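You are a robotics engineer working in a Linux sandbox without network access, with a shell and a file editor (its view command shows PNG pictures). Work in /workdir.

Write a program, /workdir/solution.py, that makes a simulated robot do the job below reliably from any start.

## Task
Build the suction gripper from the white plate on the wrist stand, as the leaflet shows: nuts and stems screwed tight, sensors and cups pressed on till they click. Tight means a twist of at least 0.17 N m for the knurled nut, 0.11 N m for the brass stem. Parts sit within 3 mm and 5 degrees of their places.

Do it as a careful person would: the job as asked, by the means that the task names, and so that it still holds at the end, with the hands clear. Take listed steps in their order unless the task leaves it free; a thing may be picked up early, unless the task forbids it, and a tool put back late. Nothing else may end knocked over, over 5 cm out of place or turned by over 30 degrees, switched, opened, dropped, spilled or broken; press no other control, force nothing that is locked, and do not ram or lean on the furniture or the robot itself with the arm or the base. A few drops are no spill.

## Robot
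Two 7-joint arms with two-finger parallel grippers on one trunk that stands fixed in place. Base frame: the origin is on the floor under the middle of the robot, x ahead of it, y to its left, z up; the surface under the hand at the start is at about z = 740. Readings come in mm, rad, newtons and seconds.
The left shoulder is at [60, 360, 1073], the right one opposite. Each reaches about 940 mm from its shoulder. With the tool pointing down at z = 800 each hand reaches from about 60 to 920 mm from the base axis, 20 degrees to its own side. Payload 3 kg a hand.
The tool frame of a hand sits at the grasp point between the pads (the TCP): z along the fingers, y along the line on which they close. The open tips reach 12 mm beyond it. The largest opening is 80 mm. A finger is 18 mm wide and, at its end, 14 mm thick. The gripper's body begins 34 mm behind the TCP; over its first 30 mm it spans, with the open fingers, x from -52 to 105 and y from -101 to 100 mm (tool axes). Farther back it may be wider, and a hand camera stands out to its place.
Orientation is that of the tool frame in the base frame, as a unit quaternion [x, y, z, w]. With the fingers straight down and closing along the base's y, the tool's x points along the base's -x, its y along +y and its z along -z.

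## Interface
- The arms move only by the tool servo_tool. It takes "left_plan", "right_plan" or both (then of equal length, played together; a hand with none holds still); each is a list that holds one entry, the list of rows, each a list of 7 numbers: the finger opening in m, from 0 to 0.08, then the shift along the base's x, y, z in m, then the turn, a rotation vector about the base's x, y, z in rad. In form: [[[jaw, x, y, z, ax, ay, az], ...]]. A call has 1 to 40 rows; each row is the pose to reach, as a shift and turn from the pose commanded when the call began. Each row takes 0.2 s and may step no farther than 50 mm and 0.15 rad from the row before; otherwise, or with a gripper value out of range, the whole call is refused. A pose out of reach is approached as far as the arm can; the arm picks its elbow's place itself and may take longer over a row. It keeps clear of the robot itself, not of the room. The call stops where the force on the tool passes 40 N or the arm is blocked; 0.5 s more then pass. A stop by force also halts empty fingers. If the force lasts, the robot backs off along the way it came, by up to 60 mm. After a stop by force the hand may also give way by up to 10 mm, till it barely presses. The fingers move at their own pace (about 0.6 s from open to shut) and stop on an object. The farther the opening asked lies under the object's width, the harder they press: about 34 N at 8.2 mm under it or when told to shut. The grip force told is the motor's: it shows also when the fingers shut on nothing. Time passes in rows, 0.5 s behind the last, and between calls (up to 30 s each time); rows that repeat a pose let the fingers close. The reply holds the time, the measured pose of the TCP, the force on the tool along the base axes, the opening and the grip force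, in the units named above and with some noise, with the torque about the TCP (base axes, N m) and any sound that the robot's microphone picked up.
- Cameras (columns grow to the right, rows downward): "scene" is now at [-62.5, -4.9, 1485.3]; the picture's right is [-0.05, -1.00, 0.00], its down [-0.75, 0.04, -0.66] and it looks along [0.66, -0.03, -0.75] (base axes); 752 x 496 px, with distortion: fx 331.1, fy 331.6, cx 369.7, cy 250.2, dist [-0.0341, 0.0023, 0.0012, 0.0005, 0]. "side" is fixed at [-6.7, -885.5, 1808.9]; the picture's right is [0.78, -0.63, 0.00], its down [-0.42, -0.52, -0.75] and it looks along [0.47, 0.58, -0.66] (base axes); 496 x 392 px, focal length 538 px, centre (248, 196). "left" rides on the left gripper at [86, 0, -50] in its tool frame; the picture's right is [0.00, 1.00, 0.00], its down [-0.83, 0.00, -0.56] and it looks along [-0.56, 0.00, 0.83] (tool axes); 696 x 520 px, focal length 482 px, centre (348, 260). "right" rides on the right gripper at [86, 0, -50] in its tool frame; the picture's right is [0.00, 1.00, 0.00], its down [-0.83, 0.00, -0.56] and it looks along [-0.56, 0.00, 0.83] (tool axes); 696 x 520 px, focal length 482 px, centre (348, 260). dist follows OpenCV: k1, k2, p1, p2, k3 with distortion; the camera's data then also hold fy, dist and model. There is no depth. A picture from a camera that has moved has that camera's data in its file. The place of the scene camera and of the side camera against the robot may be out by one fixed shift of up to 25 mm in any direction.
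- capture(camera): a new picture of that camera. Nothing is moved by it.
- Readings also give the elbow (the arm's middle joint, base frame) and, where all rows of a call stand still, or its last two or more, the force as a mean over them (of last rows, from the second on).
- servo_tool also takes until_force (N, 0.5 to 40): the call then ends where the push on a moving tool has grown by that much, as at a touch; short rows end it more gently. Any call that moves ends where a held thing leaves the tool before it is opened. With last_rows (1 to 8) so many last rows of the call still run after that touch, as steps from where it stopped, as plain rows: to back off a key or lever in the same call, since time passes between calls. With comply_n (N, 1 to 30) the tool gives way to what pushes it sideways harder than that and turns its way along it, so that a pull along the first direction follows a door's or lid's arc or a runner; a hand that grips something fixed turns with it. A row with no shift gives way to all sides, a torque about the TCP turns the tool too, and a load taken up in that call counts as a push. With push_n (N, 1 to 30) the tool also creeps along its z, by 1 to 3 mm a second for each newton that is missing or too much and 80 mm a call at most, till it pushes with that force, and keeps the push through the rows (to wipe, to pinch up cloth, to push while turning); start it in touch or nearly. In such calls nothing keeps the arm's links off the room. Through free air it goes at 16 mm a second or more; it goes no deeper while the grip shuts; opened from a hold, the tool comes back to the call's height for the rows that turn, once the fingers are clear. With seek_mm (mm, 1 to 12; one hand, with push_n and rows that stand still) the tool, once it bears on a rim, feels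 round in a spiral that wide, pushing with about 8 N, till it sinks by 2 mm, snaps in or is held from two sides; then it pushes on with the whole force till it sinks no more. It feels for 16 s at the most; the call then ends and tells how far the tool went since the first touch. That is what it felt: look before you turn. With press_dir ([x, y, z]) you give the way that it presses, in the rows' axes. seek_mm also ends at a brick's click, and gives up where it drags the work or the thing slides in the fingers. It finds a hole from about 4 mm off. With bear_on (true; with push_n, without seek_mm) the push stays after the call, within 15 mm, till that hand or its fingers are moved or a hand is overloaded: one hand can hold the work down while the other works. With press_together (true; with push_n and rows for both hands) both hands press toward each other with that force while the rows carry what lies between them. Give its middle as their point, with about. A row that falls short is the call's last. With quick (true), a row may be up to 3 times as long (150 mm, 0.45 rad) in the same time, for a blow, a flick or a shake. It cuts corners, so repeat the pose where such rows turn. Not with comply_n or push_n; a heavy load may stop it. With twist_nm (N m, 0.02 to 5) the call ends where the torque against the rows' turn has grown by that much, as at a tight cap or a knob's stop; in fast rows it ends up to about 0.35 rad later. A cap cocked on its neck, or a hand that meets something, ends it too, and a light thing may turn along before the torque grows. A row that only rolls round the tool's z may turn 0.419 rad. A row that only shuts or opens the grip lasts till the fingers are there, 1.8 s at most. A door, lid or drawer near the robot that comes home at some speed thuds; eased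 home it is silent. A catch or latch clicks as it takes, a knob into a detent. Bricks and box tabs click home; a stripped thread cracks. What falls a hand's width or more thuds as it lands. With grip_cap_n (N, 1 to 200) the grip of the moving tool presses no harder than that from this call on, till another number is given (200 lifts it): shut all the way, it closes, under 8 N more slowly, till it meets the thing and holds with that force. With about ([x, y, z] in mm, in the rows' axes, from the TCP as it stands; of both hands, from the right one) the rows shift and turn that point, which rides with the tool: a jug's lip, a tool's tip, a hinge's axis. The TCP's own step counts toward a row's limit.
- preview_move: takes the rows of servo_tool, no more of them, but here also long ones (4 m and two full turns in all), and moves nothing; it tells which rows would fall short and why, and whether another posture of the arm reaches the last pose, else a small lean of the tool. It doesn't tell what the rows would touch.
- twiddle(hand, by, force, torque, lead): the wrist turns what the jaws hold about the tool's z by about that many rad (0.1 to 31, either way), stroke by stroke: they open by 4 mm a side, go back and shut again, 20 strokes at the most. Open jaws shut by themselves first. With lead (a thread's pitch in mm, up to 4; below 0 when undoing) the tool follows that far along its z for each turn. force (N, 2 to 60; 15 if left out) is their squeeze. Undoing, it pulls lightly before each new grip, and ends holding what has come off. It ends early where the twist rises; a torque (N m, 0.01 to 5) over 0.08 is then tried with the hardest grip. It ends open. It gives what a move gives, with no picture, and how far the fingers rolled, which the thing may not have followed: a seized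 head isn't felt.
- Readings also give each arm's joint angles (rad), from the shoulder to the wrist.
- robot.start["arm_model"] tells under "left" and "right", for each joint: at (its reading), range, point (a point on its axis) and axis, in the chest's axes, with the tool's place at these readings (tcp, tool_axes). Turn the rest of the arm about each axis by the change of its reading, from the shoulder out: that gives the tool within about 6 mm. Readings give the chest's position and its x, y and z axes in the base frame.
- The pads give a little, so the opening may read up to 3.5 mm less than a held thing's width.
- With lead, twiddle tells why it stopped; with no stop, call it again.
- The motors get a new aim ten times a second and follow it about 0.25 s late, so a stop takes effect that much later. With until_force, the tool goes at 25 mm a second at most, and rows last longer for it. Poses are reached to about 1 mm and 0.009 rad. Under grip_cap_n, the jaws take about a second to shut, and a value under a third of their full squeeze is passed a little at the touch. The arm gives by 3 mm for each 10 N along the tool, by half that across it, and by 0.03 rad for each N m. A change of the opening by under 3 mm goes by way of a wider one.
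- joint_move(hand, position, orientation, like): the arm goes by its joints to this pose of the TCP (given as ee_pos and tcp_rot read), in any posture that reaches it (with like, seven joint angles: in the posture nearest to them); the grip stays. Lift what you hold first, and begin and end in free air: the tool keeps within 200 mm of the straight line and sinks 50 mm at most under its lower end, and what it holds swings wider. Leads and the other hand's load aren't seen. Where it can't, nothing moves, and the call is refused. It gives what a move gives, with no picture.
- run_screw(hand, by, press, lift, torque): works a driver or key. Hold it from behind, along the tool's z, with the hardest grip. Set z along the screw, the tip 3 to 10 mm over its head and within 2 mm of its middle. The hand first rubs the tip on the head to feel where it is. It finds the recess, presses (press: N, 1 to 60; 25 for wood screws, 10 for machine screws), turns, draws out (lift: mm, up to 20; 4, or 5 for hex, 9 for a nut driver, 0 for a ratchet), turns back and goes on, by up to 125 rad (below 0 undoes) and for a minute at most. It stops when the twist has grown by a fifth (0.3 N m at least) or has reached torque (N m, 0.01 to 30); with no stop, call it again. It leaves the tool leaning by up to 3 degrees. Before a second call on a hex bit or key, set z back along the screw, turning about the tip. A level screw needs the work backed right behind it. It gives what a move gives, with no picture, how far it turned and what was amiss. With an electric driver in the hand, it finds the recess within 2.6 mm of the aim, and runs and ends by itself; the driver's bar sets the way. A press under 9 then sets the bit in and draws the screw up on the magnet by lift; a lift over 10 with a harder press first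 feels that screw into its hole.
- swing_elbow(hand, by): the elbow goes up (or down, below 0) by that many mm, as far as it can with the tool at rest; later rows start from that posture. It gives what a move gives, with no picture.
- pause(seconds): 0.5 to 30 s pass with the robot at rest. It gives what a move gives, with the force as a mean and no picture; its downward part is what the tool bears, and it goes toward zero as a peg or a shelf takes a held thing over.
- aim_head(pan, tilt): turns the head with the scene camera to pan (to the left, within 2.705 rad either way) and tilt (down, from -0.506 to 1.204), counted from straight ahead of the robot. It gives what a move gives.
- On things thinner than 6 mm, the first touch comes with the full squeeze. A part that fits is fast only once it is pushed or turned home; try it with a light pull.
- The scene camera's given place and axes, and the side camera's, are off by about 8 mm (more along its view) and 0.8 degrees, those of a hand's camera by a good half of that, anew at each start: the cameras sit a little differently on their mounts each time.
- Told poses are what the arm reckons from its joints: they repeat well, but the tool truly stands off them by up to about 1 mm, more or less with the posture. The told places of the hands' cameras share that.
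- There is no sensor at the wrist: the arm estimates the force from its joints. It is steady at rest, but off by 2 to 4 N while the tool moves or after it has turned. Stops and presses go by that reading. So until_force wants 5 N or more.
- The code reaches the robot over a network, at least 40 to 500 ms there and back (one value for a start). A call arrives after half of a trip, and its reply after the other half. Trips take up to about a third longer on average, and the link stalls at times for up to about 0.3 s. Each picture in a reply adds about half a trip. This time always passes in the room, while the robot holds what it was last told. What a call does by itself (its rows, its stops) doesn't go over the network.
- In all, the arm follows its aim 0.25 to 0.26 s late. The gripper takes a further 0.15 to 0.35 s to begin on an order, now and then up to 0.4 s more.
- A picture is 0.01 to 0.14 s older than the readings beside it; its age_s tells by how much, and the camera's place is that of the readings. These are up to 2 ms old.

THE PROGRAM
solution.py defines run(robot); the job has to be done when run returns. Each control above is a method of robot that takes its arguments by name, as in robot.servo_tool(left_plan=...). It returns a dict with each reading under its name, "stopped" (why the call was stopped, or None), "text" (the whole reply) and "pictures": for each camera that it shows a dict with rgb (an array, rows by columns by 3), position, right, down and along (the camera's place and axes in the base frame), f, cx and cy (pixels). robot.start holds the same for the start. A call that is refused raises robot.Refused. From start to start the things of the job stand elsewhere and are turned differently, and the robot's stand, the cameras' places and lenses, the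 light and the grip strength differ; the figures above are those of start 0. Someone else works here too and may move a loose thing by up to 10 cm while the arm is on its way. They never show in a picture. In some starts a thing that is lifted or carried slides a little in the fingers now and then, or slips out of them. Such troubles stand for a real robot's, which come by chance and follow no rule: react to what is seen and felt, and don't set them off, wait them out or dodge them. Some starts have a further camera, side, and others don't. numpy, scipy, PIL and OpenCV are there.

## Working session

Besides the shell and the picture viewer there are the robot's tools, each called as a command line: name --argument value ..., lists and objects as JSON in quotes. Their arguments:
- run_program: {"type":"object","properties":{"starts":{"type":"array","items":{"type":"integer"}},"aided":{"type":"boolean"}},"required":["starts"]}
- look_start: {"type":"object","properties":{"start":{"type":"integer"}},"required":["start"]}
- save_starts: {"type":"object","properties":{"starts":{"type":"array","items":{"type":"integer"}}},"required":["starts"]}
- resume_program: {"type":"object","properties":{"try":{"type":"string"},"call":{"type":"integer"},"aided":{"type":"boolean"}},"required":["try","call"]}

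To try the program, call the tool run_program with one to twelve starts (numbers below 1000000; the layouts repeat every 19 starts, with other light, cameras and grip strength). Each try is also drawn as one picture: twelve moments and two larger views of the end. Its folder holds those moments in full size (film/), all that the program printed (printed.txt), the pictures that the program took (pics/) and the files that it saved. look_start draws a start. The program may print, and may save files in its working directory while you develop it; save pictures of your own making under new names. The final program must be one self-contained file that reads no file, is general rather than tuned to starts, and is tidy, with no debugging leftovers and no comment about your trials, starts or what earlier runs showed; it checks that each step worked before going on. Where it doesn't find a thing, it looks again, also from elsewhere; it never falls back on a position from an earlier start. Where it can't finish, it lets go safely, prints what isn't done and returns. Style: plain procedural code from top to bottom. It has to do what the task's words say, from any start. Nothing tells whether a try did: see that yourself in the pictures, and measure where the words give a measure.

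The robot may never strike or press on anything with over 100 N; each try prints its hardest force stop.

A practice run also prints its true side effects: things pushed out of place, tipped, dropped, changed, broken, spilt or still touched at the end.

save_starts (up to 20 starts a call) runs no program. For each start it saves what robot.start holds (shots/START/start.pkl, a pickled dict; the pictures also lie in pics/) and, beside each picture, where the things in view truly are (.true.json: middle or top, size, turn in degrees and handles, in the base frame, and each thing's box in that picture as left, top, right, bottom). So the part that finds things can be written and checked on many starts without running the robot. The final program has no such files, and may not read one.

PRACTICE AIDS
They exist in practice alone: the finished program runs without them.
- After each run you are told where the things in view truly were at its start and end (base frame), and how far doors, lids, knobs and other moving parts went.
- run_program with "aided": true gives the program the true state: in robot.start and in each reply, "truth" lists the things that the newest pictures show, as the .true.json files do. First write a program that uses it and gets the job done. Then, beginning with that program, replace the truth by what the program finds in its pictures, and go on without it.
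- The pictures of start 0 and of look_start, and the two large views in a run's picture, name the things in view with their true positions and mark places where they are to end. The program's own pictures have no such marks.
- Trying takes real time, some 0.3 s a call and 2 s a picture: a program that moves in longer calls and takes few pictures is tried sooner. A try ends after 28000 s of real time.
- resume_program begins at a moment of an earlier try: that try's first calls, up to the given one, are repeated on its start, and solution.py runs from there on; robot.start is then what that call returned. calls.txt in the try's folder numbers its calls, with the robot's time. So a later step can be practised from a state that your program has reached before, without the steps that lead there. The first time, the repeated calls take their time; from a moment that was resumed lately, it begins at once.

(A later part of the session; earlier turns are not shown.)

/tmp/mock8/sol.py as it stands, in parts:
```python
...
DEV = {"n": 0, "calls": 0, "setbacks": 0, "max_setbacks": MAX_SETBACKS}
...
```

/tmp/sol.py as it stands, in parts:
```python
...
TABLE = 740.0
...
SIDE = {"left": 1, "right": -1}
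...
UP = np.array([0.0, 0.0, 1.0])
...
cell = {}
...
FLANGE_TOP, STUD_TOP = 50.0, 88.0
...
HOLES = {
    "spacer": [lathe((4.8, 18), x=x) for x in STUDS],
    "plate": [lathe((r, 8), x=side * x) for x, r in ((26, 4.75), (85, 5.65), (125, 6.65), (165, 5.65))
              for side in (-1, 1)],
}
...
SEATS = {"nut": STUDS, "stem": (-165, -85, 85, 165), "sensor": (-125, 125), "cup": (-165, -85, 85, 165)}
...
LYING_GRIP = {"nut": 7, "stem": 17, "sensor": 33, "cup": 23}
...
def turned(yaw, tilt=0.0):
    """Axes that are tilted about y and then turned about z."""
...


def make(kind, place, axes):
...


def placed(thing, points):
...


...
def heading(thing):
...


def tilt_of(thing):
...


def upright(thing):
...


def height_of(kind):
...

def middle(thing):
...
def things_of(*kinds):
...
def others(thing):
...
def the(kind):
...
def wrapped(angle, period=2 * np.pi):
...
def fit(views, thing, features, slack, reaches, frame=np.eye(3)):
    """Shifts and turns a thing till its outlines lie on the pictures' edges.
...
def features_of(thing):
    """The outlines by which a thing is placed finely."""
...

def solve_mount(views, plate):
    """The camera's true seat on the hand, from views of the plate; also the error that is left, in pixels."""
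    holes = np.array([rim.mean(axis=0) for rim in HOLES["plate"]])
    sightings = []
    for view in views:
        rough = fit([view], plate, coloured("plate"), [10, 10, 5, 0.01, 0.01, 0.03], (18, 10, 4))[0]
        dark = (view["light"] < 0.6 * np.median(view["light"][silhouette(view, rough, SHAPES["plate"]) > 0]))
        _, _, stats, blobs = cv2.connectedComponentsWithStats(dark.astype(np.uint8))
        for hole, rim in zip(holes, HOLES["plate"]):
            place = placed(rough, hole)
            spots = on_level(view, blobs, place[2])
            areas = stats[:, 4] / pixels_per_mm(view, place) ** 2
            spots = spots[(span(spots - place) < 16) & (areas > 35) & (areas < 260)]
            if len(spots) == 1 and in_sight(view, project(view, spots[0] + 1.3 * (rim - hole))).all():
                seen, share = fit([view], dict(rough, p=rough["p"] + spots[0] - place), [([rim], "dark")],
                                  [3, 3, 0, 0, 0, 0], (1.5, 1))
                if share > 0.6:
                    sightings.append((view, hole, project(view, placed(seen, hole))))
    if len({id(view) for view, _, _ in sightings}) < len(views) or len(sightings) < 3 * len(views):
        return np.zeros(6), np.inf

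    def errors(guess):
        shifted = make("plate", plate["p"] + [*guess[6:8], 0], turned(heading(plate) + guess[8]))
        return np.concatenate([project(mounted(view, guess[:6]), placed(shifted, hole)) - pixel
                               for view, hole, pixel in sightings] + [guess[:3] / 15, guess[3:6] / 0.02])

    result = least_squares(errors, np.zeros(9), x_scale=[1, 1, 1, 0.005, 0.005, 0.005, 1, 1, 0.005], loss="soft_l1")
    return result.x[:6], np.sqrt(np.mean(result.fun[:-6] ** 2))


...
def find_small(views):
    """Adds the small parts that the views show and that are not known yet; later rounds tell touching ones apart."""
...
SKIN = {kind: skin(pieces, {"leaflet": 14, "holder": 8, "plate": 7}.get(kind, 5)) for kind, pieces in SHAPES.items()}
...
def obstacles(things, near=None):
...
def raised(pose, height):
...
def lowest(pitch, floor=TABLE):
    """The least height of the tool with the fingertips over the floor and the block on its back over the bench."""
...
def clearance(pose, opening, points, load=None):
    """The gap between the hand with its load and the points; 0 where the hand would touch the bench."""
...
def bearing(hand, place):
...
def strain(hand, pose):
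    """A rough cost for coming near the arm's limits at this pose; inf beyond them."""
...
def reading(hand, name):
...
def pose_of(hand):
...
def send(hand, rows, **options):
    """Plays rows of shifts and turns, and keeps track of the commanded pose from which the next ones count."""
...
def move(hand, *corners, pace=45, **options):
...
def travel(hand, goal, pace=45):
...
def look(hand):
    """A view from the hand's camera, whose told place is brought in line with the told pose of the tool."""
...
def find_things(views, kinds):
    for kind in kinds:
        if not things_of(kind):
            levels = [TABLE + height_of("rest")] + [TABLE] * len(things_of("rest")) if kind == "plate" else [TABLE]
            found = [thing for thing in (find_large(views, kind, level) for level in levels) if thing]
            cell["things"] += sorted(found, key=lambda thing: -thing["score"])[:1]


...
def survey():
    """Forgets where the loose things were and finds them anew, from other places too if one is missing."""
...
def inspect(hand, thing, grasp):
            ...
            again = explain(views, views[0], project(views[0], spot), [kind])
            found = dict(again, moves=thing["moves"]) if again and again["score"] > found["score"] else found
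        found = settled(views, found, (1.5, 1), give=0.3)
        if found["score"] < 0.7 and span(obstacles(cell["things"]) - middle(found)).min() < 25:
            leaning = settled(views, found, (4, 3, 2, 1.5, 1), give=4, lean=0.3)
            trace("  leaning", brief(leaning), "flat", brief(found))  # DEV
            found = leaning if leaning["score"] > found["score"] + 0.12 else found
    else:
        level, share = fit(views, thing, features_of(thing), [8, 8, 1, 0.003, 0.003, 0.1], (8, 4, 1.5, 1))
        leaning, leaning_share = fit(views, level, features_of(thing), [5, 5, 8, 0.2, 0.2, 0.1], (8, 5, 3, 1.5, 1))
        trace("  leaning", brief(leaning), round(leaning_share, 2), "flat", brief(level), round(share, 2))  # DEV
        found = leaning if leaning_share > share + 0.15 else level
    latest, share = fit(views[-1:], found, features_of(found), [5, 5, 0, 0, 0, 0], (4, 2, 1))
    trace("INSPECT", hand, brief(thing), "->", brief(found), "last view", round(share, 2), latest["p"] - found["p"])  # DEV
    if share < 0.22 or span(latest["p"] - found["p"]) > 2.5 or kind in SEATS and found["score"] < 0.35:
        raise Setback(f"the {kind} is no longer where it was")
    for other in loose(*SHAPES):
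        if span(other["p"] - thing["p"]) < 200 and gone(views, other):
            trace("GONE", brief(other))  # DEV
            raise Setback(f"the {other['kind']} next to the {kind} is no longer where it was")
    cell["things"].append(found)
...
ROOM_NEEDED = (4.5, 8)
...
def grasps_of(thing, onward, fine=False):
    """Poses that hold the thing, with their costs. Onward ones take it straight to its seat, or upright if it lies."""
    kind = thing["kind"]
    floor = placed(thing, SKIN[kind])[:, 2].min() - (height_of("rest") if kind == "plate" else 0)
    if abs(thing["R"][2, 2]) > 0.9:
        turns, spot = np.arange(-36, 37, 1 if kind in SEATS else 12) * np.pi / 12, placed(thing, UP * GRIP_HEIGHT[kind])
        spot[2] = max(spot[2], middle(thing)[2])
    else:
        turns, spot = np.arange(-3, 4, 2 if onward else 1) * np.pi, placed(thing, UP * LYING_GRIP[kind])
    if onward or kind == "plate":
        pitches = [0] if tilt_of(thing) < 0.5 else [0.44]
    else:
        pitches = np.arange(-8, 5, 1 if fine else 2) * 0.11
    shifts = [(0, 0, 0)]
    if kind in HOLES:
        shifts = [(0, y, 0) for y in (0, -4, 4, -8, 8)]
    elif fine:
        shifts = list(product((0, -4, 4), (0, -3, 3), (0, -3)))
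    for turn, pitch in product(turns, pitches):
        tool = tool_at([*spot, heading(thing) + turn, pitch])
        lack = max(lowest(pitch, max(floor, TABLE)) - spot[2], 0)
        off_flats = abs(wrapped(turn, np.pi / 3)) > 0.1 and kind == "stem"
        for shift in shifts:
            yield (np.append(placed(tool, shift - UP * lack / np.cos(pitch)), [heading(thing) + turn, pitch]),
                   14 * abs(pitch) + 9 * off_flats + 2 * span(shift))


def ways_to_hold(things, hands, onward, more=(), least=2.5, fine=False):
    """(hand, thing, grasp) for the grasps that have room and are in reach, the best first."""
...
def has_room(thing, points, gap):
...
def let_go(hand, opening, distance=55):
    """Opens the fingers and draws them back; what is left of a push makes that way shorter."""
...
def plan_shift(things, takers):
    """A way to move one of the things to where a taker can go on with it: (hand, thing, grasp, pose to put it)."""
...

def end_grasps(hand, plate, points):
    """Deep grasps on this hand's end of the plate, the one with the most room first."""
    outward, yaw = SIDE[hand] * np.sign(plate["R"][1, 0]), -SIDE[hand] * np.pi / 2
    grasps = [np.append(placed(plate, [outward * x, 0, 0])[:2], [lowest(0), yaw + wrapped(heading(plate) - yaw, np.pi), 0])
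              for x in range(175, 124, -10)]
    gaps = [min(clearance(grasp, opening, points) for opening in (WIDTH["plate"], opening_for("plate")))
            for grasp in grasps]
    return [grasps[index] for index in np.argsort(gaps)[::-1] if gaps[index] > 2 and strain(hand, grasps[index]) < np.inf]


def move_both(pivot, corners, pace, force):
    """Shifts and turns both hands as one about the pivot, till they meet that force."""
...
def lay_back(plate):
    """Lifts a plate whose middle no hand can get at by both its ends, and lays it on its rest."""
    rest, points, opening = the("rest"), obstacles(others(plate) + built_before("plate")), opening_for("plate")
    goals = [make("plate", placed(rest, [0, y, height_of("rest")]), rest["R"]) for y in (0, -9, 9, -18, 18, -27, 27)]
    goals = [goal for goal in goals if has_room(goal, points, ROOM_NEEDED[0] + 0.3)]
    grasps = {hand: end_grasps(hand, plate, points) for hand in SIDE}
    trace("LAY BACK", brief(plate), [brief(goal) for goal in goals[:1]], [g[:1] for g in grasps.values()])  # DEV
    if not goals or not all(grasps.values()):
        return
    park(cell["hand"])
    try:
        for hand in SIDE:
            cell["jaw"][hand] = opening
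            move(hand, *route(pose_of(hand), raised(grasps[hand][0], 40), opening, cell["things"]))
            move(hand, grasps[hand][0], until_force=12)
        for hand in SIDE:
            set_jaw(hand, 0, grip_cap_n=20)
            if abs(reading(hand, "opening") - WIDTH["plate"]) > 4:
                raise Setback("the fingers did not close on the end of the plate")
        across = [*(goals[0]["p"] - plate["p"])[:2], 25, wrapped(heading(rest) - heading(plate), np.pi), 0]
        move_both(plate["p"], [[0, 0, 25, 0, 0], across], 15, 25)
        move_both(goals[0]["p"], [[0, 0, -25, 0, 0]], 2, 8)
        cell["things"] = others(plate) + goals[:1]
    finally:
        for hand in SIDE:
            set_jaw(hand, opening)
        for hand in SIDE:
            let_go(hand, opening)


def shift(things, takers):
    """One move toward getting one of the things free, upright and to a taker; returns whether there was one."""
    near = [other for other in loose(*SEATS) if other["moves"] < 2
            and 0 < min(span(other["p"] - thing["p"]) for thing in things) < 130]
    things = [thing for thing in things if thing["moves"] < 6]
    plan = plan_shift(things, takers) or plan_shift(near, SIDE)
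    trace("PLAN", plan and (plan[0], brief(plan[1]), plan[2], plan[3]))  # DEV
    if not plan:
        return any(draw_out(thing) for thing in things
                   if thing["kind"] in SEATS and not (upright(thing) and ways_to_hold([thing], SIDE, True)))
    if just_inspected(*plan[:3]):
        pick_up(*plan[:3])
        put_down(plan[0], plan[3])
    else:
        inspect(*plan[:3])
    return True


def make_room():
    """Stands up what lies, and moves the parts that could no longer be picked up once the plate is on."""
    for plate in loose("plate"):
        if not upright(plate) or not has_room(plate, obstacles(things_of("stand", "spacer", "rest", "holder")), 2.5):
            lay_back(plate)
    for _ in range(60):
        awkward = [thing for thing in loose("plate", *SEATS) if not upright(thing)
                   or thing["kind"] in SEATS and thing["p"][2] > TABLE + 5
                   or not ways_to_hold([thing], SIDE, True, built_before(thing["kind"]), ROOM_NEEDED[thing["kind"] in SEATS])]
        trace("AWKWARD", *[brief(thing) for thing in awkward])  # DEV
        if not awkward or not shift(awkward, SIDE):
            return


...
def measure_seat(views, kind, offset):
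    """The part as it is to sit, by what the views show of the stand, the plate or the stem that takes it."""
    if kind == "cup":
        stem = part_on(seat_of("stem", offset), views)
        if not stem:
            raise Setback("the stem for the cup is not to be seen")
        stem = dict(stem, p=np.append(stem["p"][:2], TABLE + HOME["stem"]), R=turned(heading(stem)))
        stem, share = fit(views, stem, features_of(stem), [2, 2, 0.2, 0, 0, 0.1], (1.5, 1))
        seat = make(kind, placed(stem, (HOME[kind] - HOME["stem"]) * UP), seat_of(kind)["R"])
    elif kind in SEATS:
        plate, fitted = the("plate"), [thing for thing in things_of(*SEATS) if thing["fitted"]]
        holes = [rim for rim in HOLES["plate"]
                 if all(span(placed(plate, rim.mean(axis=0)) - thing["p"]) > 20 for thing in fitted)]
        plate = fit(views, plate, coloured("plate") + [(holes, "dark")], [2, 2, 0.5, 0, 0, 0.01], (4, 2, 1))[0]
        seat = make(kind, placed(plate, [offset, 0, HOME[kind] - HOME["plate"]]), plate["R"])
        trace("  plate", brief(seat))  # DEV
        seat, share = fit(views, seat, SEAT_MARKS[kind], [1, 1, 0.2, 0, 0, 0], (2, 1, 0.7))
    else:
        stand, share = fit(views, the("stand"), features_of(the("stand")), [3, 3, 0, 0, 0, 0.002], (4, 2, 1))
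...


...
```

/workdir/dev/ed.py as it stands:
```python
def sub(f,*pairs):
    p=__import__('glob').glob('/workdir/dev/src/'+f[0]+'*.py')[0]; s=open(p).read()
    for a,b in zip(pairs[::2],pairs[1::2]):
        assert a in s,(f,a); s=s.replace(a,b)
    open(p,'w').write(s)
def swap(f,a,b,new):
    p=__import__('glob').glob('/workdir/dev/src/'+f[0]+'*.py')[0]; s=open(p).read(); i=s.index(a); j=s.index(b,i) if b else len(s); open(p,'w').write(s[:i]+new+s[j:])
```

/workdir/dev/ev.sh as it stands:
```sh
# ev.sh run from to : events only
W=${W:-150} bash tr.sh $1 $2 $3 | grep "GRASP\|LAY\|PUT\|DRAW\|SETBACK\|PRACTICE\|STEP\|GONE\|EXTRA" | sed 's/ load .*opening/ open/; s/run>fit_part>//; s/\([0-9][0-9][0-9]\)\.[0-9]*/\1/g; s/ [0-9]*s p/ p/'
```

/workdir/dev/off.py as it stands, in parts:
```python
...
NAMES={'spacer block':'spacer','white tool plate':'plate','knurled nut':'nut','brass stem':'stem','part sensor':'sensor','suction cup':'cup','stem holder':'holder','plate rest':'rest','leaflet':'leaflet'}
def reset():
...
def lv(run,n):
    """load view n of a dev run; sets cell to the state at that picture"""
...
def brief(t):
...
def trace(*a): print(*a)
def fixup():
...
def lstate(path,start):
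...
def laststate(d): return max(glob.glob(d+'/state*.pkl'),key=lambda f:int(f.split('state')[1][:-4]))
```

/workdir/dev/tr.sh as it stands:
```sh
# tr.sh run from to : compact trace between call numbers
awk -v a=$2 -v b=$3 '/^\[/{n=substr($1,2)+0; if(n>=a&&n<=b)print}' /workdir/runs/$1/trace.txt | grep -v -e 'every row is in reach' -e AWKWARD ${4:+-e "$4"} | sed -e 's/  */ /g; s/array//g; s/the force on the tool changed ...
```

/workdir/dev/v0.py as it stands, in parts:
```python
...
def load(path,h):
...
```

View /workdir/runs/020_start23/film.png

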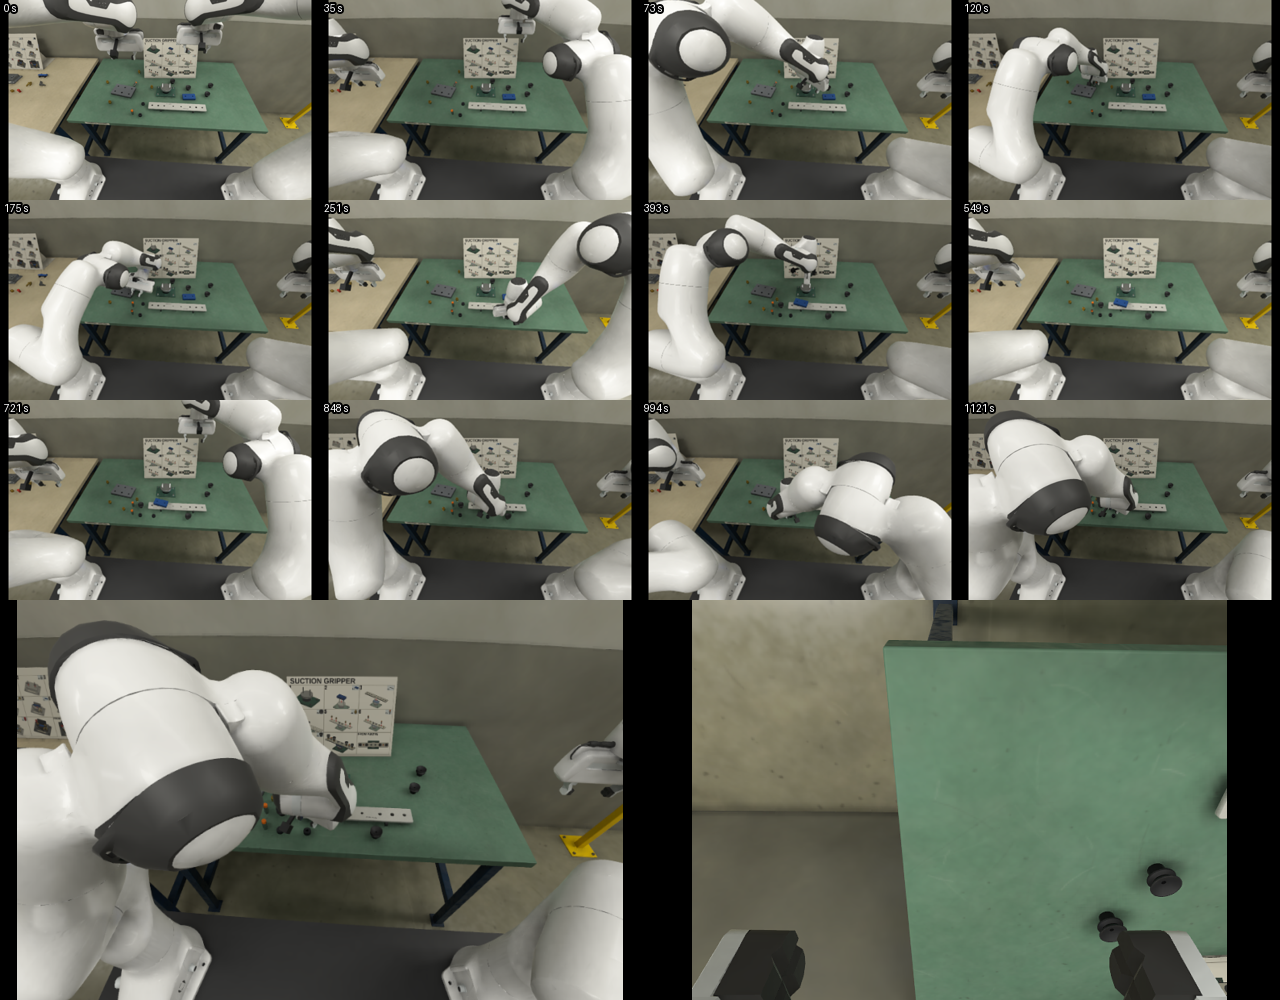

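```bash
cd /workdir/dev; cat > x_off.py <<'EOF'
def dev_step(steps):
    hand = "right"
    def truth():
        look(hand)
        t = [t for t in DEV["truth"] if "spacer" in t["name"]]
        return t and (t[0]["centre"], t[0]["yaw"], t[0]["tilt"])
    spacer = the("spacer")
    pose = np.append(spacer["p"] + 30 * UP, [bearing(hand, spacer["p"]), 0])
    cell["jaw"][hand] = 0.0
    travel(hand, raised(pose, 30))
    print(truth(), pose)
    for force, shift, jaw in ((6, [-40, 0, 0, 0, 0], 0), (12, [0, 40, 0, 0.8, 0], 0), (10, [40, -40, 0, -0.8, 0], 12)):
        cell["jaw"][hand] = jaw
        move(hand, raised(pose, 5))
        move(hand, raised(pose, -10), pace=2, until_force=force)
        print("touch", reading(hand, "ee_pos"), reading(hand, "wrist_force"))
        pose = pose + shift
        move(hand, pose_of(hand) + shift, pace=5, until_force=25)
        print("end", reading(hand, "ee_pos"), reading(hand, "wrist_force"), cell["reply"]["stopped"])
        move(hand, raised(pose, 40))
        print(force, shift, truth())
    raise RuntimeError("dev stop")
EOF
python build.py dev 0 - x_off.py
```

```text
1687 lines
```

run_program --starts '[39,38]' --aided true

```text
start 39: the program ran to its end; ended at 109 s after 61 calls; force stops 0; side effects: none; picture: runs/021_start39/film.png
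truly, at the start (base frame, mm): spacer block middle [547.0, -375.0, 749.0], turned 38.0 degrees; white tool plate middle [535.0, -11.0, 756.0], turned -92.0 degrees; knurled nut middle [538.0, 268.0, 747.0], turned -14.0 degrees; knurled nut middle [426.0, -14.0, 747.0], turned 38.0 degrees; brass stem middle [439.0, 214.0, 757.0], turned 124.0 degrees; brass stem middle [762.0, -86.0, 757.0], turned 149.0 degrees; brass stem middle [628.0, 70.0, 757.0], turned -129.0 degrees; brass stem middle [534.0, 228.0, 757.0], turned -172.0 degrees; part sensor middle [772.0, 207.0, 762.0], turned 68.0 degrees; part sensor middle [736.0, 87.0, 762.0], turned 129.0 degrees; suction cup middle [747.0, -305.0, 755.0], turned -69.0 degrees; suction cup middle [751.0, -159.0, 755.0], turned 49.0 degrees; suction cup middle [439.0, -266.0, 755.0], turned 171.0 degrees; suction cup middle [768.0, -432.0, 755.0], turned 79.0 degrees; plate rest middle [535.0, -11.0, 746.0], turned -92.0 degrees; stem holder middle [640.0, 255.0, 748.0], turned -90.0 degrees
truly, at the end (base frame, mm): spacer block middle [566.0, -418.0, 749.0], turned 34.0 degrees; white tool plate middle [535.0, -11.0, 756.0], turned -92.0 degrees; knurled nut middle [538.0, 268.0, 747.0], turned -14.0 degrees; knurled nut middle [426.0, -14.0, 747.0], turned 38.0 degrees; brass stem middle [439.0, 214.0, 757.0], turned 124.0 degrees; brass stem middle [762.0, -86.0, 757.0], turned 149.0 degrees; brass stem middle [628.0, 70.0, 757.0], turned -129.0 degrees; brass stem middle [534.0, 228.0, 757.0], turned -172.0 degrees; part sensor middle [772.0, 207.0, 762.0], turned 68.0 degrees; part sensor middle [736.0, 87.0, 762.0], turned 129.0 degrees; suction cup middle [747.0, -305.0, 755.0], turned -69.0 degrees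; suction cup middle [751.0, -159.0, 755.0], turned 49.0 degrees; suction cup middle [439.0, -266.0, 755.0], turned 171.0 degrees; suction cup middle [768.0, -432.0, 755.0], turned 79.0 degrees; plate rest middle [535.0, -11.0, 746.0], turned -92.0 degrees
([547.0, -375.0, 749.0], 38.0, 0) [ 546.69 -376.32  770.     -0.03    0.  ]
touch [ 547.2 -376.6  770.1] [ 1.3 -0.2 -0.3]
end [ 507.3 -376.5  770.3] [ 0.8  1.7 -0.2] None
6 [-40, 0, 0, 0, 0] ([542.0, -375.0, 749.0], 38.0, 0)
touch [ 506.2 -376.5  770.3] [-0.7  1.5  0.1]
end [ 507.2 -336.2  769.6] [ 1.4 -3.   0.9] None
12 [0, 40, 0, 0.8, 0] ([542.0, -375.0, 749.0], 38.0, 0)
touch [ 507.2 -335.9  760. ] [-0.4  0.3  0. ]
end [ 546.1 -376.8  760. ] [-0.8 -0.9 -2.6] None
10 [40, -40, 0, -0.8, 0] ([566.0, -418.0, 749.0], 34.0, 0)
time 108.5 calls 61 pictures 24 setbacks 0

start 38: the program ran to its end; ended at 140 s after 61 calls; force stops 0; side effects: none; picture: runs/021_start38/film.png
truly, at the start (base frame, mm): spacer block middle [708.0, -378.0, 749.0], turned -37.0 degrees; white tool plate middle [520.0, -100.0, 756.0], turned -90.0 degrees; knurled nut middle [554.0, 322.0, 747.0], turned 35.0 degrees; knurled nut middle [431.0, -103.0, 747.0], turned 70.0 degrees; brass stem middle [588.0, 64.0, 757.0], turned 93.0 degrees; brass stem middle [731.0, 91.0, 757.0], turned -7.0 degrees; brass stem middle [443.0, 230.0, 757.0], turned 15.0 degrees; brass stem middle [769.0, -49.0, 757.0], turned -20.0 degrees; part sensor middle [750.0, -91.0, 762.0], turned -29.0 degrees; part sensor middle [734.0, 355.0, 762.0], turned -154.0 degrees; suction cup middle [644.0, -272.0, 755.0], turned -127.0 degrees; suction cup middle [514.0, -337.0, 755.0], turned 83.0 degrees; suction cup middle [754.0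, -199.0, 755.0], turned -4.0 degrees; suction cup middle [796.0, -464.0, 755.0], turned -170.0 degrees; stem holder middle [640.0, 205.0, 748.0], turned -90.0 degrees; plate rest middle [520.0, -100.0, 746.0], turned -90.0 degrees
truly, at the end (base frame, mm): spacer block middle [712.0, -373.0, 749.0], turned -36.0 degrees; white tool plate middle [520.0, -100.0, 756.0], turned -90.0 degrees; knurled nut middle [554.0, 322.0, 747.0], turned 35.0 degrees; knurled nut middle [431.0, -103.0, 747.0], turned 70.0 degrees; brass stem middle [588.0, 64.0, 757.0], turned 93.0 degrees; brass stem middle [731.0, 91.0, 757.0], turned -7.0 degrees; brass stem middle [443.0, 230.0, 757.0], turned 15.0 degrees; brass stem middle [769.0, -49.0, 757.0], turned -20.0 degrees; part sensor middle [750.0, -91.0, 762.0], turned -29.0 degrees; part sensor middle [734.0, 355.0, 762.0], turned -154.0 degrees; suction cup middle [644.0, -272.0, 755.0], turned -127.0 degrees; suction cup middle [514.0, -337.0, 755.0], turned 83.0 degrees; suction cup middle [754.0, -199.0, 755.0], turned -4.0 degrees; suction cup middle [796.0, -464.0, 755.0], turned -170.0 degrees; leaflet middle [932.0, -143.0, 873.0], turned -79.0 degrees; plate rest middle [520.0, -100.0, 746.0], turned -90.0 degrees
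([708.0, -378.0, 749.0], -37.0, 0) [ 709.31 -377.65  770.     -0.03    0.  ]
touch [ 709.1 -377.9  770.2] [0.5 0.  1.6]
end [ 669.5 -377.5  770.4] [ 0.2  0.1 -1.6] None
6 [-40, 0, 0, 0, 0] ([707.0, -378.0, 749.0], -37.0, 0)
touch [ 669.4 -377.2  770.4] [-1.4 -1.5  0.8]
end [ 669.2 -337.1  770.2] [-1.6 -1.   0.6] None
12 [0, 40, 0, 0.8, 0] ([709.0, -371.0, 749.0], -35.0, 0)
touch [ 670.  -338.   770.3] [-0.3 -1.3  0.1]
end [ 709.4 -377.7  770.4] [-0.9  3.4 -1.2] None
10 [40, -40, 0, -0.8, 0] ([712.0, -373.0, 749.0], -36.0, 0)
time 139.3 calls 61 pictures 24 setbacks 0
```

```bash
cd /workdir/dev; sed -i 's/move(hand, pose_of(hand) + shift, pace=5, until_force=25)/send(hand, np.zeros((4, 6)), push_n=force); move(hand, pose_of(hand) + shift, pace=5, push_n=force)/' x_off.py; python build.py dev 0 - x_off.py
```

```text
1687 lines
```

run_program --starts '[39,38]' --aided true

```text
start 39: the program ran to its end; ended at 114 s after 64 calls; force stops 0; side effects: none; picture: runs/022_start39/film.png
truly, at the start (base frame, mm): spacer block middle [547.0, -375.0, 749.0], turned 38.0 degrees; white tool plate middle [535.0, -11.0, 756.0], turned -92.0 degrees; knurled nut middle [538.0, 268.0, 747.0], turned -14.0 degrees; knurled nut middle [426.0, -14.0, 747.0], turned 38.0 degrees; brass stem middle [439.0, 214.0, 757.0], turned 124.0 degrees; brass stem middle [762.0, -86.0, 757.0], turned 149.0 degrees; brass stem middle [628.0, 70.0, 757.0], turned -129.0 degrees; brass stem middle [534.0, 228.0, 757.0], turned -172.0 degrees; part sensor middle [772.0, 207.0, 762.0], turned 68.0 degrees; part sensor middle [736.0, 87.0, 762.0], turned 129.0 degrees; suction cup middle [747.0, -305.0, 755.0], turned -69.0 degrees; suction cup middle [751.0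, -159.0, 755.0], turned 49.0 degrees; suction cup middle [439.0, -266.0, 755.0], turned 171.0 degrees; suction cup middle [768.0, -432.0, 755.0], turned 79.0 degrees; plate rest middle [535.0, -11.0, 746.0], turned -92.0 degrees; stem holder middle [640.0, 255.0, 748.0], turned -90.0 degrees
truly, at the end (base frame, mm): spacer block middle [548.0, -375.0, 749.0], turned 29.0 degrees; white tool plate middle [535.0, -11.0, 756.0], turned -92.0 degrees; knurled nut middle [538.0, 268.0, 747.0], turned -14.0 degrees; knurled nut middle [426.0, -14.0, 747.0], turned 38.0 degrees; brass stem middle [439.0, 214.0, 757.0], turned 124.0 degrees; brass stem middle [762.0, -86.0, 757.0], turned 149.0 degrees; brass stem middle [628.0, 70.0, 757.0], turned -129.0 degrees; brass stem middle [534.0, 228.0, 757.0], turned -172.0 degrees; part sensor middle [772.0, 207.0, 762.0], turned 68.0 degrees; part sensor middle [736.0, 87.0, 762.0], turned 129.0 degrees; suction cup middle [747.0, -305.0, 755.0], turned -69.0 degrees; suction cup middle [751.0, -159.0, 755.0], turned 49.0 degrees; suction cup middle [439.0, -266.0, 755.0], turned 171.0 degrees; suction cup middle [768.0, -432.0, 755.0], turned 79.0 degrees; plate rest middle [535.0, -11.0, 746.0], turned -92.0 degrees
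([547.0, -375.0, 749.0], 38.0, 0) [ 546.78 -376.44  770.     -0.03    0.  ]
touch [ 546.9 -375.7  770.2] [-0.6  0.6  0.5]
end [ 508.  -376.6  770.1] [1.9 0.3 4.4] None
6 [-40, 0, 0, 0, 0] ([509.0, -376.0, 749.0], 36.0, 0)
touch [ 507.3 -376.7  770.2] [-0.7 -0.5  1.1]
end [ 508.5 -338.5  770. ] [ 0.7 -3.5 13.5] None
12 [0, 40, 0, 0.8, 0] ([509.0, -337.0, 749.0], 73.0, 0)
touch [ 506.6 -336.3  770.2] [ 1.1  0.  -1.3]
end [ 548.3 -376.5  770. ] [-0.9 -2.4 10.4] None
10 [40, -40, 0, -0.8, 0] ([548.0, -375.0, 749.0], 29.0, 0)
time 113.5 calls 64 pictures 24 setbacks 0

start 38: the program ran to its end; ended at 135 s after 57 calls; force stops 0; side effects: none; picture: runs/022_start38/film.png
truly, at the start (base frame, mm): spacer block middle [708.0, -378.0, 749.0], turned -37.0 degrees; white tool plate middle [520.0, -100.0, 756.0], turned -90.0 degrees; knurled nut middle [554.0, 322.0, 747.0], turned 35.0 degrees; knurled nut middle [431.0, -103.0, 747.0], turned 70.0 degrees; brass stem middle [588.0, 64.0, 757.0], turned 93.0 degrees; brass stem middle [731.0, 91.0, 757.0], turned -7.0 degrees; brass stem middle [443.0, 230.0, 757.0], turned 15.0 degrees; brass stem middle [769.0, -49.0, 757.0], turned -20.0 degrees; part sensor middle [750.0, -91.0, 762.0], turned -29.0 degrees; part sensor middle [734.0, 355.0, 762.0], turned -154.0 degrees; suction cup middle [644.0, -272.0, 755.0], turned -127.0 degrees; suction cup middle [514.0, -337.0, 755.0], turned 83.0 degrees; suction cup middle [754.0, -199.0, 755.0], turned -4.0 degrees; suction cup middle [796.0, -464.0, 755.0], turned -170.0 degrees; stem holder middle [640.0, 205.0, 748.0], turned -90.0 degrees; plate rest middle [520.0, -100.0, 746.0], turned -90.0 degrees
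truly, at the end (base frame, mm): spacer block middle [668.0, -340.0, 749.0], turned -2.0 degrees; white tool plate middle [520.0, -100.0, 756.0], turned -90.0 degrees; knurled nut middle [554.0, 322.0, 747.0], turned 35.0 degrees; knurled nut middle [431.0, -103.0, 747.0], turned 70.0 degrees; brass stem middle [588.0, 64.0, 757.0], turned 93.0 degrees; brass stem middle [731.0, 91.0, 757.0], turned -7.0 degrees; brass stem middle [443.0, 230.0, 757.0], turned 15.0 degrees; brass stem middle [769.0, -49.0, 757.0], turned -20.0 degrees; part sensor middle [750.0, -91.0, 762.0], turned -29.0 degrees; part sensor middle [734.0, 355.0, 762.0], turned -154.0 degrees; suction cup middle [644.0, -272.0, 755.0], turned -127.0 degrees; suction cup middle [514.0, -337.0, 755.0], turned 83.0 degrees; suction cup middle [754.0, -199.0, 755.0], turned -4.0 degrees; suction cup middle [796.0, -464.0, 755.0], turned -170.0 degrees; plate rest middle [520.0, -100.0, 746.0], turned -90.0 degrees; leaflet middle [932.0, -143.0, 873.0], turned -79.0 degrees
([708.0, -378.0, 749.0], -37.0, 0) [ 708.15 -377.38  770.     -0.03    0.  ]
touch [ 708.7 -377.6  770.4] [-0.5  1.2  0.5]
end [ 669.7 -378.   770.3] [3.5 1.2 3.2] None
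6 [-40, 0, 0, 0, 0] ([669.0, -378.0, 749.0], -37.0, 0)
touch [ 668.8 -377.3  770.1] [-1.   0.6  0.5]
end [ 670.7 -339.   770.3] [ 0.8 -4.  11.4] None
Setback with the spacer: the right arm fell short
time 134.8 calls 57 pictures 22 setbacks 1
```

```bash
cd /workdir/dev; cat > /tmp/e.py <<'EOF'
from ed import *
sub('3', '''def solve_mount(views, plate):''', '''def as_it_lies(views, thing):
    """The spacer or plate as it was thought to lie or, if that matches clearly better, leaning, raised or on edge."""
    features = features_of(thing)
    thing, share = fit(views, thing, features, [8, 8, 1, 0.003, 0.003, 0.1], (8, 4, 1.5, 1))
    fits = [(thing, share + 0.15)]
    for angle in (0, np.pi / 2) if thing["kind"] == "spacer" else (0,):
        axes = thing["R"] @ Rotation.from_rotvec([angle, 0, 0]).as_matrix()
        guess = dict(thing, p=middle(thing) - axes[:, 2] * height_of(thing["kind"]) / 2, R=axes)
        guess = fit(views, guess, features[:1], [15, 15, 15, 0.2, 0.2, 0.1], (20, 12, 8, 5))[0]
        fits.append(fit(views, guess, features, [3, 3, 3, 0.1, 0.1, 0.1], (3, 1.5, 1)))
    trace("  lies", *[(brief(thing), round(share, 2)) for thing, share in fits])  # DEV
    return max(fits, key=lambda pair: pair[1])[0]


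def solve_mount(views, plate):''')
EOF
PYTHONPATH=. python /tmp/e.py; cat > t30.py <<'EOF'
exec(open('off.py').read())
import re
kind=sys.argv[1]; seen=set()
for run in sys.argv[2:]:
    tr=open(f'/workdir/runs/{run}/trace.txt').read().split('\n'); prev=None; todo=[]
    for l in tr:
        m=re.match(r'\[(\d+) \d+s p(\d+)\] (SURVEY|SETBACK)',l)
        if m:
            if m[3]=='SURVEY' and prev=='SETBACK': todo.append(int(m[2]))
            prev=m[3]
    for n in todo:
        reset(); v=lv(run,n)
        T=[(tuple(t['centre']),t['yaw'],t['tilt']) for t in v['truth'] if NAMES[t['name']]==kind]
        if any(t['fitted'] for t in things_of(kind)) or str(T) in seen: continue
        seen.add(str(T))
        cell['bench']=pickle.load(open(laststate('/workdir/runs/'+run),'rb'))['bench']
        vs=[lv(run,i) for i in range(n-11,n+1)]; fixup(); t0=time.time()
        cell["things"] = [thing for thing in cell["things"] if thing["fitted"]]
        find_things(vs, (kind,))
        out=[]; trace=lambda *a: out.extend(a[1:])
        if not things_of(kind): print(run,n,T,'none'); continue
        f=as_it_lies(vs,the(kind))
        print(run[-7:],n,T,'->',middle(f).round(),round(np.degrees(tilt_of(f))),[float(o[1]) for o in out],flush=True)
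EOF
(python t30.py spacer 020_start{32,23,38,44,39,36,41,43} > /tmp/o1 2>&1 &  python t30.py plate 020_start{39,36,41,43} 018_start{36,44,39} > /tmp/o2 2>&1; wait); cat /tmp/o1 /tmp/o2
```

```text
start32 37 [((738.0, -209.0, 749.0), -8.0, 0)] -> [ 738. -209.  750.] 0 [1.04, 0.9, 0.41]
start32 73 [((724.0, -154.0, 754.0), 17.0, 13)] -> [ 724. -154.  755.] 12 [0.74, 0.89, 0.26]
start23 59 [((528.0, 31.0, 769.0), 75.0, 180)] -> [531.  30. 767.] 4 [0.4, 0.56, 0.48]
start23 143 [] -> [530.  30. 767.] 1 [0.38, 0.56, 0.49]
start38 53 [((732.0, -292.0, 749.0), -17.0, 180)] -> [ 734. -293.  750.] 0 [1.04, 0.9, 0.35]
start38 71 [((807.0, -86.0, 764.0), 110.0, 90)] -> [809. -86. 763.] 89 [0.5, 0.37, 0.65]
start44 43 [((472.0, -256.0, 749.0), 37.0, 0)] -> [ 471. -256.  750.] 0 [0.91, 0.82, 0.26]
start44 95 [((619.0, -79.0, 749.0), 84.0, 0)] -> [620. -78. 750.] 0 [0.79, 0.63, 0.4]
start39 34 [((547.0, -375.0, 749.0), 38.0, 0)] -> [ 547. -377.  749.] 0 [0.96, 0.81, 0.5]
start39 61 [((548.0, -376.0, 749.0), 35.0, 0)] -> [ 548. -377.  749.] 0 [1.01, 0.86, 0.52]
start39 77 [((611.0, -375.0, 749.0), 27.0, 0)] -> [ 611. -377.  749.] 0 [0.92, 0.78, 0.51]
start39 95 [((644.0, -174.0, 749.0), 50.0, 0)] -> [ 645. -176.  749.] 0 [0.89, 0.83, 0.25]
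start36 68 [((673.0, -401.0, 749.0), -165.0, 0)] -> [ 672. -400.  750.] 0 [1.0, 0.85, 0.5]
start36 92 [((675.0, -400.0, 749.0), -165.0, 0)] -> [ 674. -400.  750.] 0 [0.94, 0.81, 0.53]
start41 62 [((668.0, -142.0, 749.0), 54.0, 0)] -> [ 669. -143.  750.] 0 [0.97, 0.82, 0.5]
start41 82 [((662.0, -136.0, 749.0), 55.0, 0)] -> [ 663. -137.  749.] 0 [0.99, 0.85, 0.5]
start43 56 [((529.0, -345.0, 749.0), 139.0, 0)] -> [ 529. -346.  749.] 0 [0.89, 0.76, 0.19]
start39 34 [((535.0, -11.0, 756.0), -92.0, 0)] -> [536. -11. 756.] 0 [1.0, 0.85]
start39 120 [((736.0, -56.0, 749.0), -92.0, 11)] -> [737. -57. 748.] 11 [0.77, 0.83]
start36 68 [((567.0, -113.0, 756.0), -90.0, 0)] -> [ 567. -112.  756.] 0 [1.09, 0.94]
start36 117 [((567.0, -112.0, 756.0), -90.0, 0)] -> [ 567. -112.  756.] 0 [1.09, 0.94]
start36 153 [((634.0, -106.0, 749.0), -88.0, 11)] -> [ 634. -106.  749.] 0 [0.97, 0.87]
start41 62 [((537.0, 37.0, 756.0), -95.0, 0)] -> [538.  36. 756.] 0 [1.11, 0.96]
start41 109 [((590.0, 51.0, 752.0), -92.0, 16)] -> [591.  50. 752.] 18 [0.94, 0.95]
start41 123 [((502.0, 35.0, 756.0), -86.0, 0)] -> [503.  35. 756.] 0 [1.11, 0.97]
start41 150 [((502.0, 36.0, 756.0), -86.0, 0)] -> [503.  35. 756.] 0 [1.12, 0.98]
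start41 168 [((490.0, 36.0, 752.0), -88.0, 163)] -> [491.  35. 752.] 15 [0.85, 0.98]
start43 56 [((535.0, -90.0, 756.0), -95.0, 0)] -> [535. -91. 755.] 0 [0.89, 0.75]
start43 99 [((495.0, -63.0, 753.0), -82.0, 174)] -> [495. -63. 753.] 0 [0.82, 0.8]
start43 137 [((496.0, -63.0, 752.0), -82.0, 162)] -> [496. -63. 751.] 17 [0.69, 0.71]
start43 182 [((520.0, -73.0, 768.0), -99.0, 173)] -> [520. -74. 767.] 7 [0.52, 0.75]
start43 213 [((462.0, -99.0, 754.0), -116.0, 170)] -> [ 463. -100.  747.] 0 [0.77, 0.73]
start43 237 [((462.0, -100.0, 754.0), -115.0, 170)] -> [ 463. -101.  748.] 0 [0.77, 0.72]
start43 261 [((450.0, -98.0, 756.0), -120.0, 171)] -> [450. -99. 754.] 6 [0.67, 0.74]
start43 304 [((439.0, -97.0, 756.0), -116.0, 180)] -> [439. -98. 755.] 0 [0.88, 0.74]
start43 338 [((497.0, -79.0, 760.0), -112.0, 175)] -> [497. -79. 758.] 5 [0.67, 0.78]
start43 378 [((495.0, -78.0, 760.0), -111.0, 175)] -> [495. -79. 758.] 5 [0.65, 0.78]
start43 410 [((422.0, -88.0, 769.0), -107.0, 173)] -> [422. -89. 768.] 7 [0.34, 0.74]
start36 96 [((567.0, -111.0, 756.0), -90.0, 0)] -> [ 567. -111.  756.] 0 [1.08, 0.94]
start36 114 [((639.0, -101.0, 751.0), -89.0, 16)] -> [ 639. -101.  751.] 0 [0.98, 0.95]
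start36 126 [((624.0, -101.0, 744.0), -92.0, 0)] -> [ 624. -101.  743.] 0 [1.08, 0.93]
start44 59 [((535.0, 59.0, 756.0), -82.0, 0)] -> [538.  59. 756.] 0 [0.83, 0.68]
start44 96 [((590.0, 51.0, 757.0), -90.0, 10)] -> [593.  51. 754.] 0 [0.65, 0.57]
start44 122 [((559.0, 38.0, 744.0), -82.0, 0)] -> [560.  39. 744.] 0 [0.73, 0.59]
start44 154 [((522.0, 33.0, 744.0), -83.0, 0)] -> [523.  33. 745.] 0 [0.7, 0.57]
start44 209 [((486.0, 29.0, 744.0), -84.0, 0)] -> [487.  29. 745.] 0 [0.71, 0.58]
start44 237 [((487.0, 29.0, 744.0), -84.0, 0)] -> [488.  29. 745.] 0 [0.7, 0.57]
start39 141 [((530.0, -11.0, 756.0), -92.0, 0)] -> [530. -11. 756.] 0 [1.03, 0.88]
start39 171 [((590.0, -45.0, 752.0), -85.0, 17)] -> [590. -46. 752.] 0 [0.92, 0.87]
```

```bash
cd /workdir/dev; cat > /tmp/e.py <<'EOF'
from ed import *
sub('3', '''        fits.append(fit(views, guess, features, [3, 3, 3, 0.1, 0.1, 0.1], (3, 1.5, 1)))
''', '''        guess, share = fit(views, guess, features, [3, 3, 3, 0.1, 0.1, 0.1], (3, 1.5, 1))
        fits.append((guess, share if upright(guess) else share + 0.12))
''')
swap('5', '        level, share = fit(views, thing', '    latest, share =', '''        found = as_it_lies(views, thing)
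''')
sub('5', '''            cell["things"] += sorted(found, key=lambda thing: -thing["score"])[:1]
''', '''            if found:
                best = max(found, key=lambda thing: thing["score"])
                cell["things"].append(as_it_lies(views, best) if kind in HOLES and things_of("rest") else best)
''')
sub('6', '''    else:
        turns, spot = np.arange(-3, 4, 2 if onward else 1) * np.pi, placed(thing, UP * LYING_GRIP[kind])
''', '''    elif kind in SEATS:
        turns, spot = np.arange(-3, 4, 2 if onward else 1) * np.pi, placed(thing, UP * LYING_GRIP[kind])
    else:
        return
''',
'''    grasps = [np.append(placed(plate, [outward * x, 0, 0])[:2], [lowest(0), yaw + wrapped(heading(plate) - yaw, np.pi), 0])
              for x in range(175, 124, -10)]
''', '''    spots = [np.maximum(placed(plate, [outward * x, 0, 0]), [-np.inf, -np.inf, lowest(0)]) for x in range(125, 176, 10)]
    grasps = [np.append(spot, [yaw + wrapped(heading(plate) - yaw, np.pi), 0]) for spot in spots]
''',
'''        across = [*(goals[0]["p"] - plate["p"])[:2], 25, wrapped(heading(rest) - heading(plate), np.pi), 0]
        move_both(plate["p"], [[0, 0, 25, 0, 0], across], 15, 25)
        move_both(goals[0]["p"], [[0, 0, -25, 0, 0]], 2, 8)
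''', '''        lift = np.array([0, 0, 25 if plate["p"][0] < the("stand")["p"][0] else STUD_TOP + 20, 0, 0])
        across = [*(goals[0]["p"] - plate["p"])[:2], 0, wrapped(heading(rest) - heading(plate), np.pi), 0]
        move_both(plate["p"], [lift, lift + across], 15, 25)
        move_both(goals[0]["p"], [-lift], 3, 8)
''',
'''        if not upright(plate) or not has_room(''', '''        if not has_room(''',
'''def end_grasps(hand''', '''def overlap(thing, points):
    """How many of the points lie inside the box round the thing."""
    local, corners = (points - thing["p"]) @ thing["R"], SKIN[thing["kind"]]
    return ((local > corners.min(axis=0)) & (local < corners.max(axis=0))).all(axis=1).sum()


def strokes(spacer, points):
    """(start, shift) for the shut fingers: across the top of a spacer on edge, or else from on it into the open."""
    top = np.append(middle(spacer)[:2], placed(spacer, SKIN["spacer"])[:, 2].max() + 12)
    if tilt_of(spacer) > 1:
        for across in np.outer([1, -1], spacer["R"][:, 2] * [1, 1, 0]):
            yield top - 8 * UP - 32 * across, 45 * across
        return
    for distance, angle in product(range(30, 151, 20), np.arange(24) * np.pi / 12):
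        way = distance * turned(angle)[:, 0]
        flat = make("spacer", [*(top + way)[:2], TABLE], turned(heading(spacer)))
        passed = [overlap(dict(spacer, p=spacer["p"] + share * way), points) for share in np.linspace(0, 1, 9)]
        if max(passed) <= passed[0] and not overlap(flat, points) and has_room(flat, points, ROOM_NEEDED[1]):
            for along in (0, -25, 25):
                yield top + along * flat["R"][:, 0], way


def nudge(spacer):
    """Tips over or slides free a spacer that cannot be gripped as it lies; returns whether there was a way."""
    points = obstacles(others(spacer), spacer["p"])
    for (start, way), hand in product(strokes(spacer, points), SIDE):
        for turn in (0, 0.5, -0.5, 1, -1, 1.5, -1.5):
            first = np.append(start, [bearing(hand, start) + turn, 0])
            last = first + [*way, 0, 0]
            if all(strain(hand, pose) < 10 and clearance(pose, 0, points) > 4 for pose in np.linspace(first, last, 9)):
                trace("NUDGE", hand, brief(spacer), first, last)  # DEV
                cell["jaw"][hand] = 0.0
                travel(hand, raised(first, 30))
                move(hand, first, pace=5, until_force=8)
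                if tilt_of(spacer) > 1:
                    move(hand, last, pace=5, until_force=15)
                else:
                    send(hand, np.zeros((10, 6)), push_n=8)
                    move(hand, pose_of(hand) + last - first, pace=5, push_n=8)
                let_go(hand, 0)
                survey()
                return True
    return False


def end_grasps(hand''',
'''    plan = plan_shift(things, takers) or plan_shift(near, SIDE)
''', '''    plan = plan_shift(things, takers)
    if not plan and any(nudge(thing) for thing in things if thing["kind"] == "spacer"):
        return True
    plan = plan or plan_shift(near, SIDE)
''')
EOF
PYTHONPATH=. python /tmp/e.py; sed -i 's/GRASP\\|LAY/GRASP\\|NUDGE\\|LAY/' ev.sh; cat > t31.py <<'EOF'
exec(open('off.py').read())
for run,n in (('020_start32',73),('020_start23',59),('020_start38',71),('020_start44',95)):
    reset(); lstate(laststate('/workdir/runs/'+run), int(run.split('start')[1])%19)
    vs=[lv(run,i) for i in range(n-11,n+1)]; fixup(); t0=time.time()
    cell["things"] = [thing for thing in cell["things"] if thing["fitted"]]
    find_things(vs, ("plate", "holder", "stand", "leaflet", "spacer")); find_small(vs)
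    sp=the('spacer'); print(run,brief(sp),len(ways_to_hold([sp],SIDE,True)),len(ways_to_hold([sp],SIDE,False,least=2,fine=True)))
    t0=time.time(); points = obstacles(others(sp), sp["p"]); S=list(strokes(sp,points)); print(len(S),time.time()-t0)
    def first():
      for (start, way), hand in product(S, SIDE):
        for turn in (0, 0.5, -0.5, 1, -1, 1.5, -1.5):
            first = np.append(start, [bearing(hand, start) + turn, 0])
            last = first + [*way, 0, 0]
            if all(strain(hand, pose) < 10 and clearance(pose, 0, points) > 4 for pose in np.linspace(first, last, 9)): return hand,first,way
    print(first(),time.time()-t0)
EOF
python t31.py | grep -v lies
```

```text
020_start32 spacer(723.2,-151.8,746.3 y17.5 t12 s0.81) 0 0
138 1.449714183807373
('right', array([ 723.86, -153.58,  781.05,    0.8 ,    0.  ]), array([-35.36, -35.36,  -0.  ])) 1.4640300273895264
020_start23 spacer(526.6,31.1,776.6 y-104.7 t153 s0.73) 0 0
2 0.0005440711975097656
('left', array([516.76,  34.48, 791.08,  -0.62,   0.  ]), array([19.23, -6.66, -0.  ])) 0.015501260757446289
020_start38 spacer(800.2,-88.9,763.1 y101.8 t89 s0.63) 0 0
2 0.00048351287841796875
None 0.014770746231079102
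020_start44 spacer(619.6,-77.9,740.5 y83.6 t0 s0.80) 0 0
108 0.97770094871521
('left', array([619.55, -77.93, 770.54,  -1.16,   0.  ]), array([30.,  0., -0.])) 0.9949922561645508
```

```bash
cd /workdir/dev; cat > /tmp/e.py <<'EOF'
from ed import *
sub('3', '''share if upright(guess) else share + 0.12))''', '''share + 0.12 * (0.12 < tilt_of(guess) < 0.4)))''')
sub('6', '''        for turn in (0, 0.5, -0.5, 1, -1, 1.5, -1.5):
            first = np.append(start, [bearing(hand, start) + turn, 0])
''', '''        for pitch, turn in product((0, 0.5) if tilt_of(spacer) > 1 else (0,), (0, 0.5, -0.5, 1, -1, 1.5, -1.5)):
            first = np.append(start, [bearing(hand, start) + turn, pitch])
''')
EOF
PYTHONPATH=. python /tmp/e.py; sed -i 's/for turn in (0, 0.5, -0.5, 1, -1, 1.5, -1.5):/for pitch,turn in product((0,.5),(0, 0.5, -0.5, 1, -1, 1.5, -1.5)):/; s/+ turn, 0\]/+ turn, pitch]/' t31.py; python t31.py | grep -v lies
```

```text
020_start32 spacer(723.2,-151.8,746.3 y17.5 t12 s0.81) 0 0
138 1.9701275825500488
('right', array([ 723.86, -153.58,  781.05,    0.8 ,    0.  ]), array([-35.36, -35.36,  -0.  ])) 1.9914562702178955
020_start23 spacer(529.9,30.5,757.6 y74.4 t4 s0.73) 0 0
12 0.49079465866088867
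('left', array([530.6 ,  30.33, 789.29,  -0.61,   0.  ]), array([55.  , 95.26, -0.  ])) 0.5045042037963867
020_start38 spacer(800.2,-88.9,763.1 y101.8 t89 s0.63) 0 0
2 0.0005230903625488281
None 0.035623788833618164
020_start44 spacer(619.6,-77.9,740.5 y83.6 t0 s0.80) 0 0
108 1.0670862197875977
('left', array([619.55, -77.93, 770.54,  -1.16,   0.  ]), array([30.,  0., -0.])) 1.0863630771636963
```

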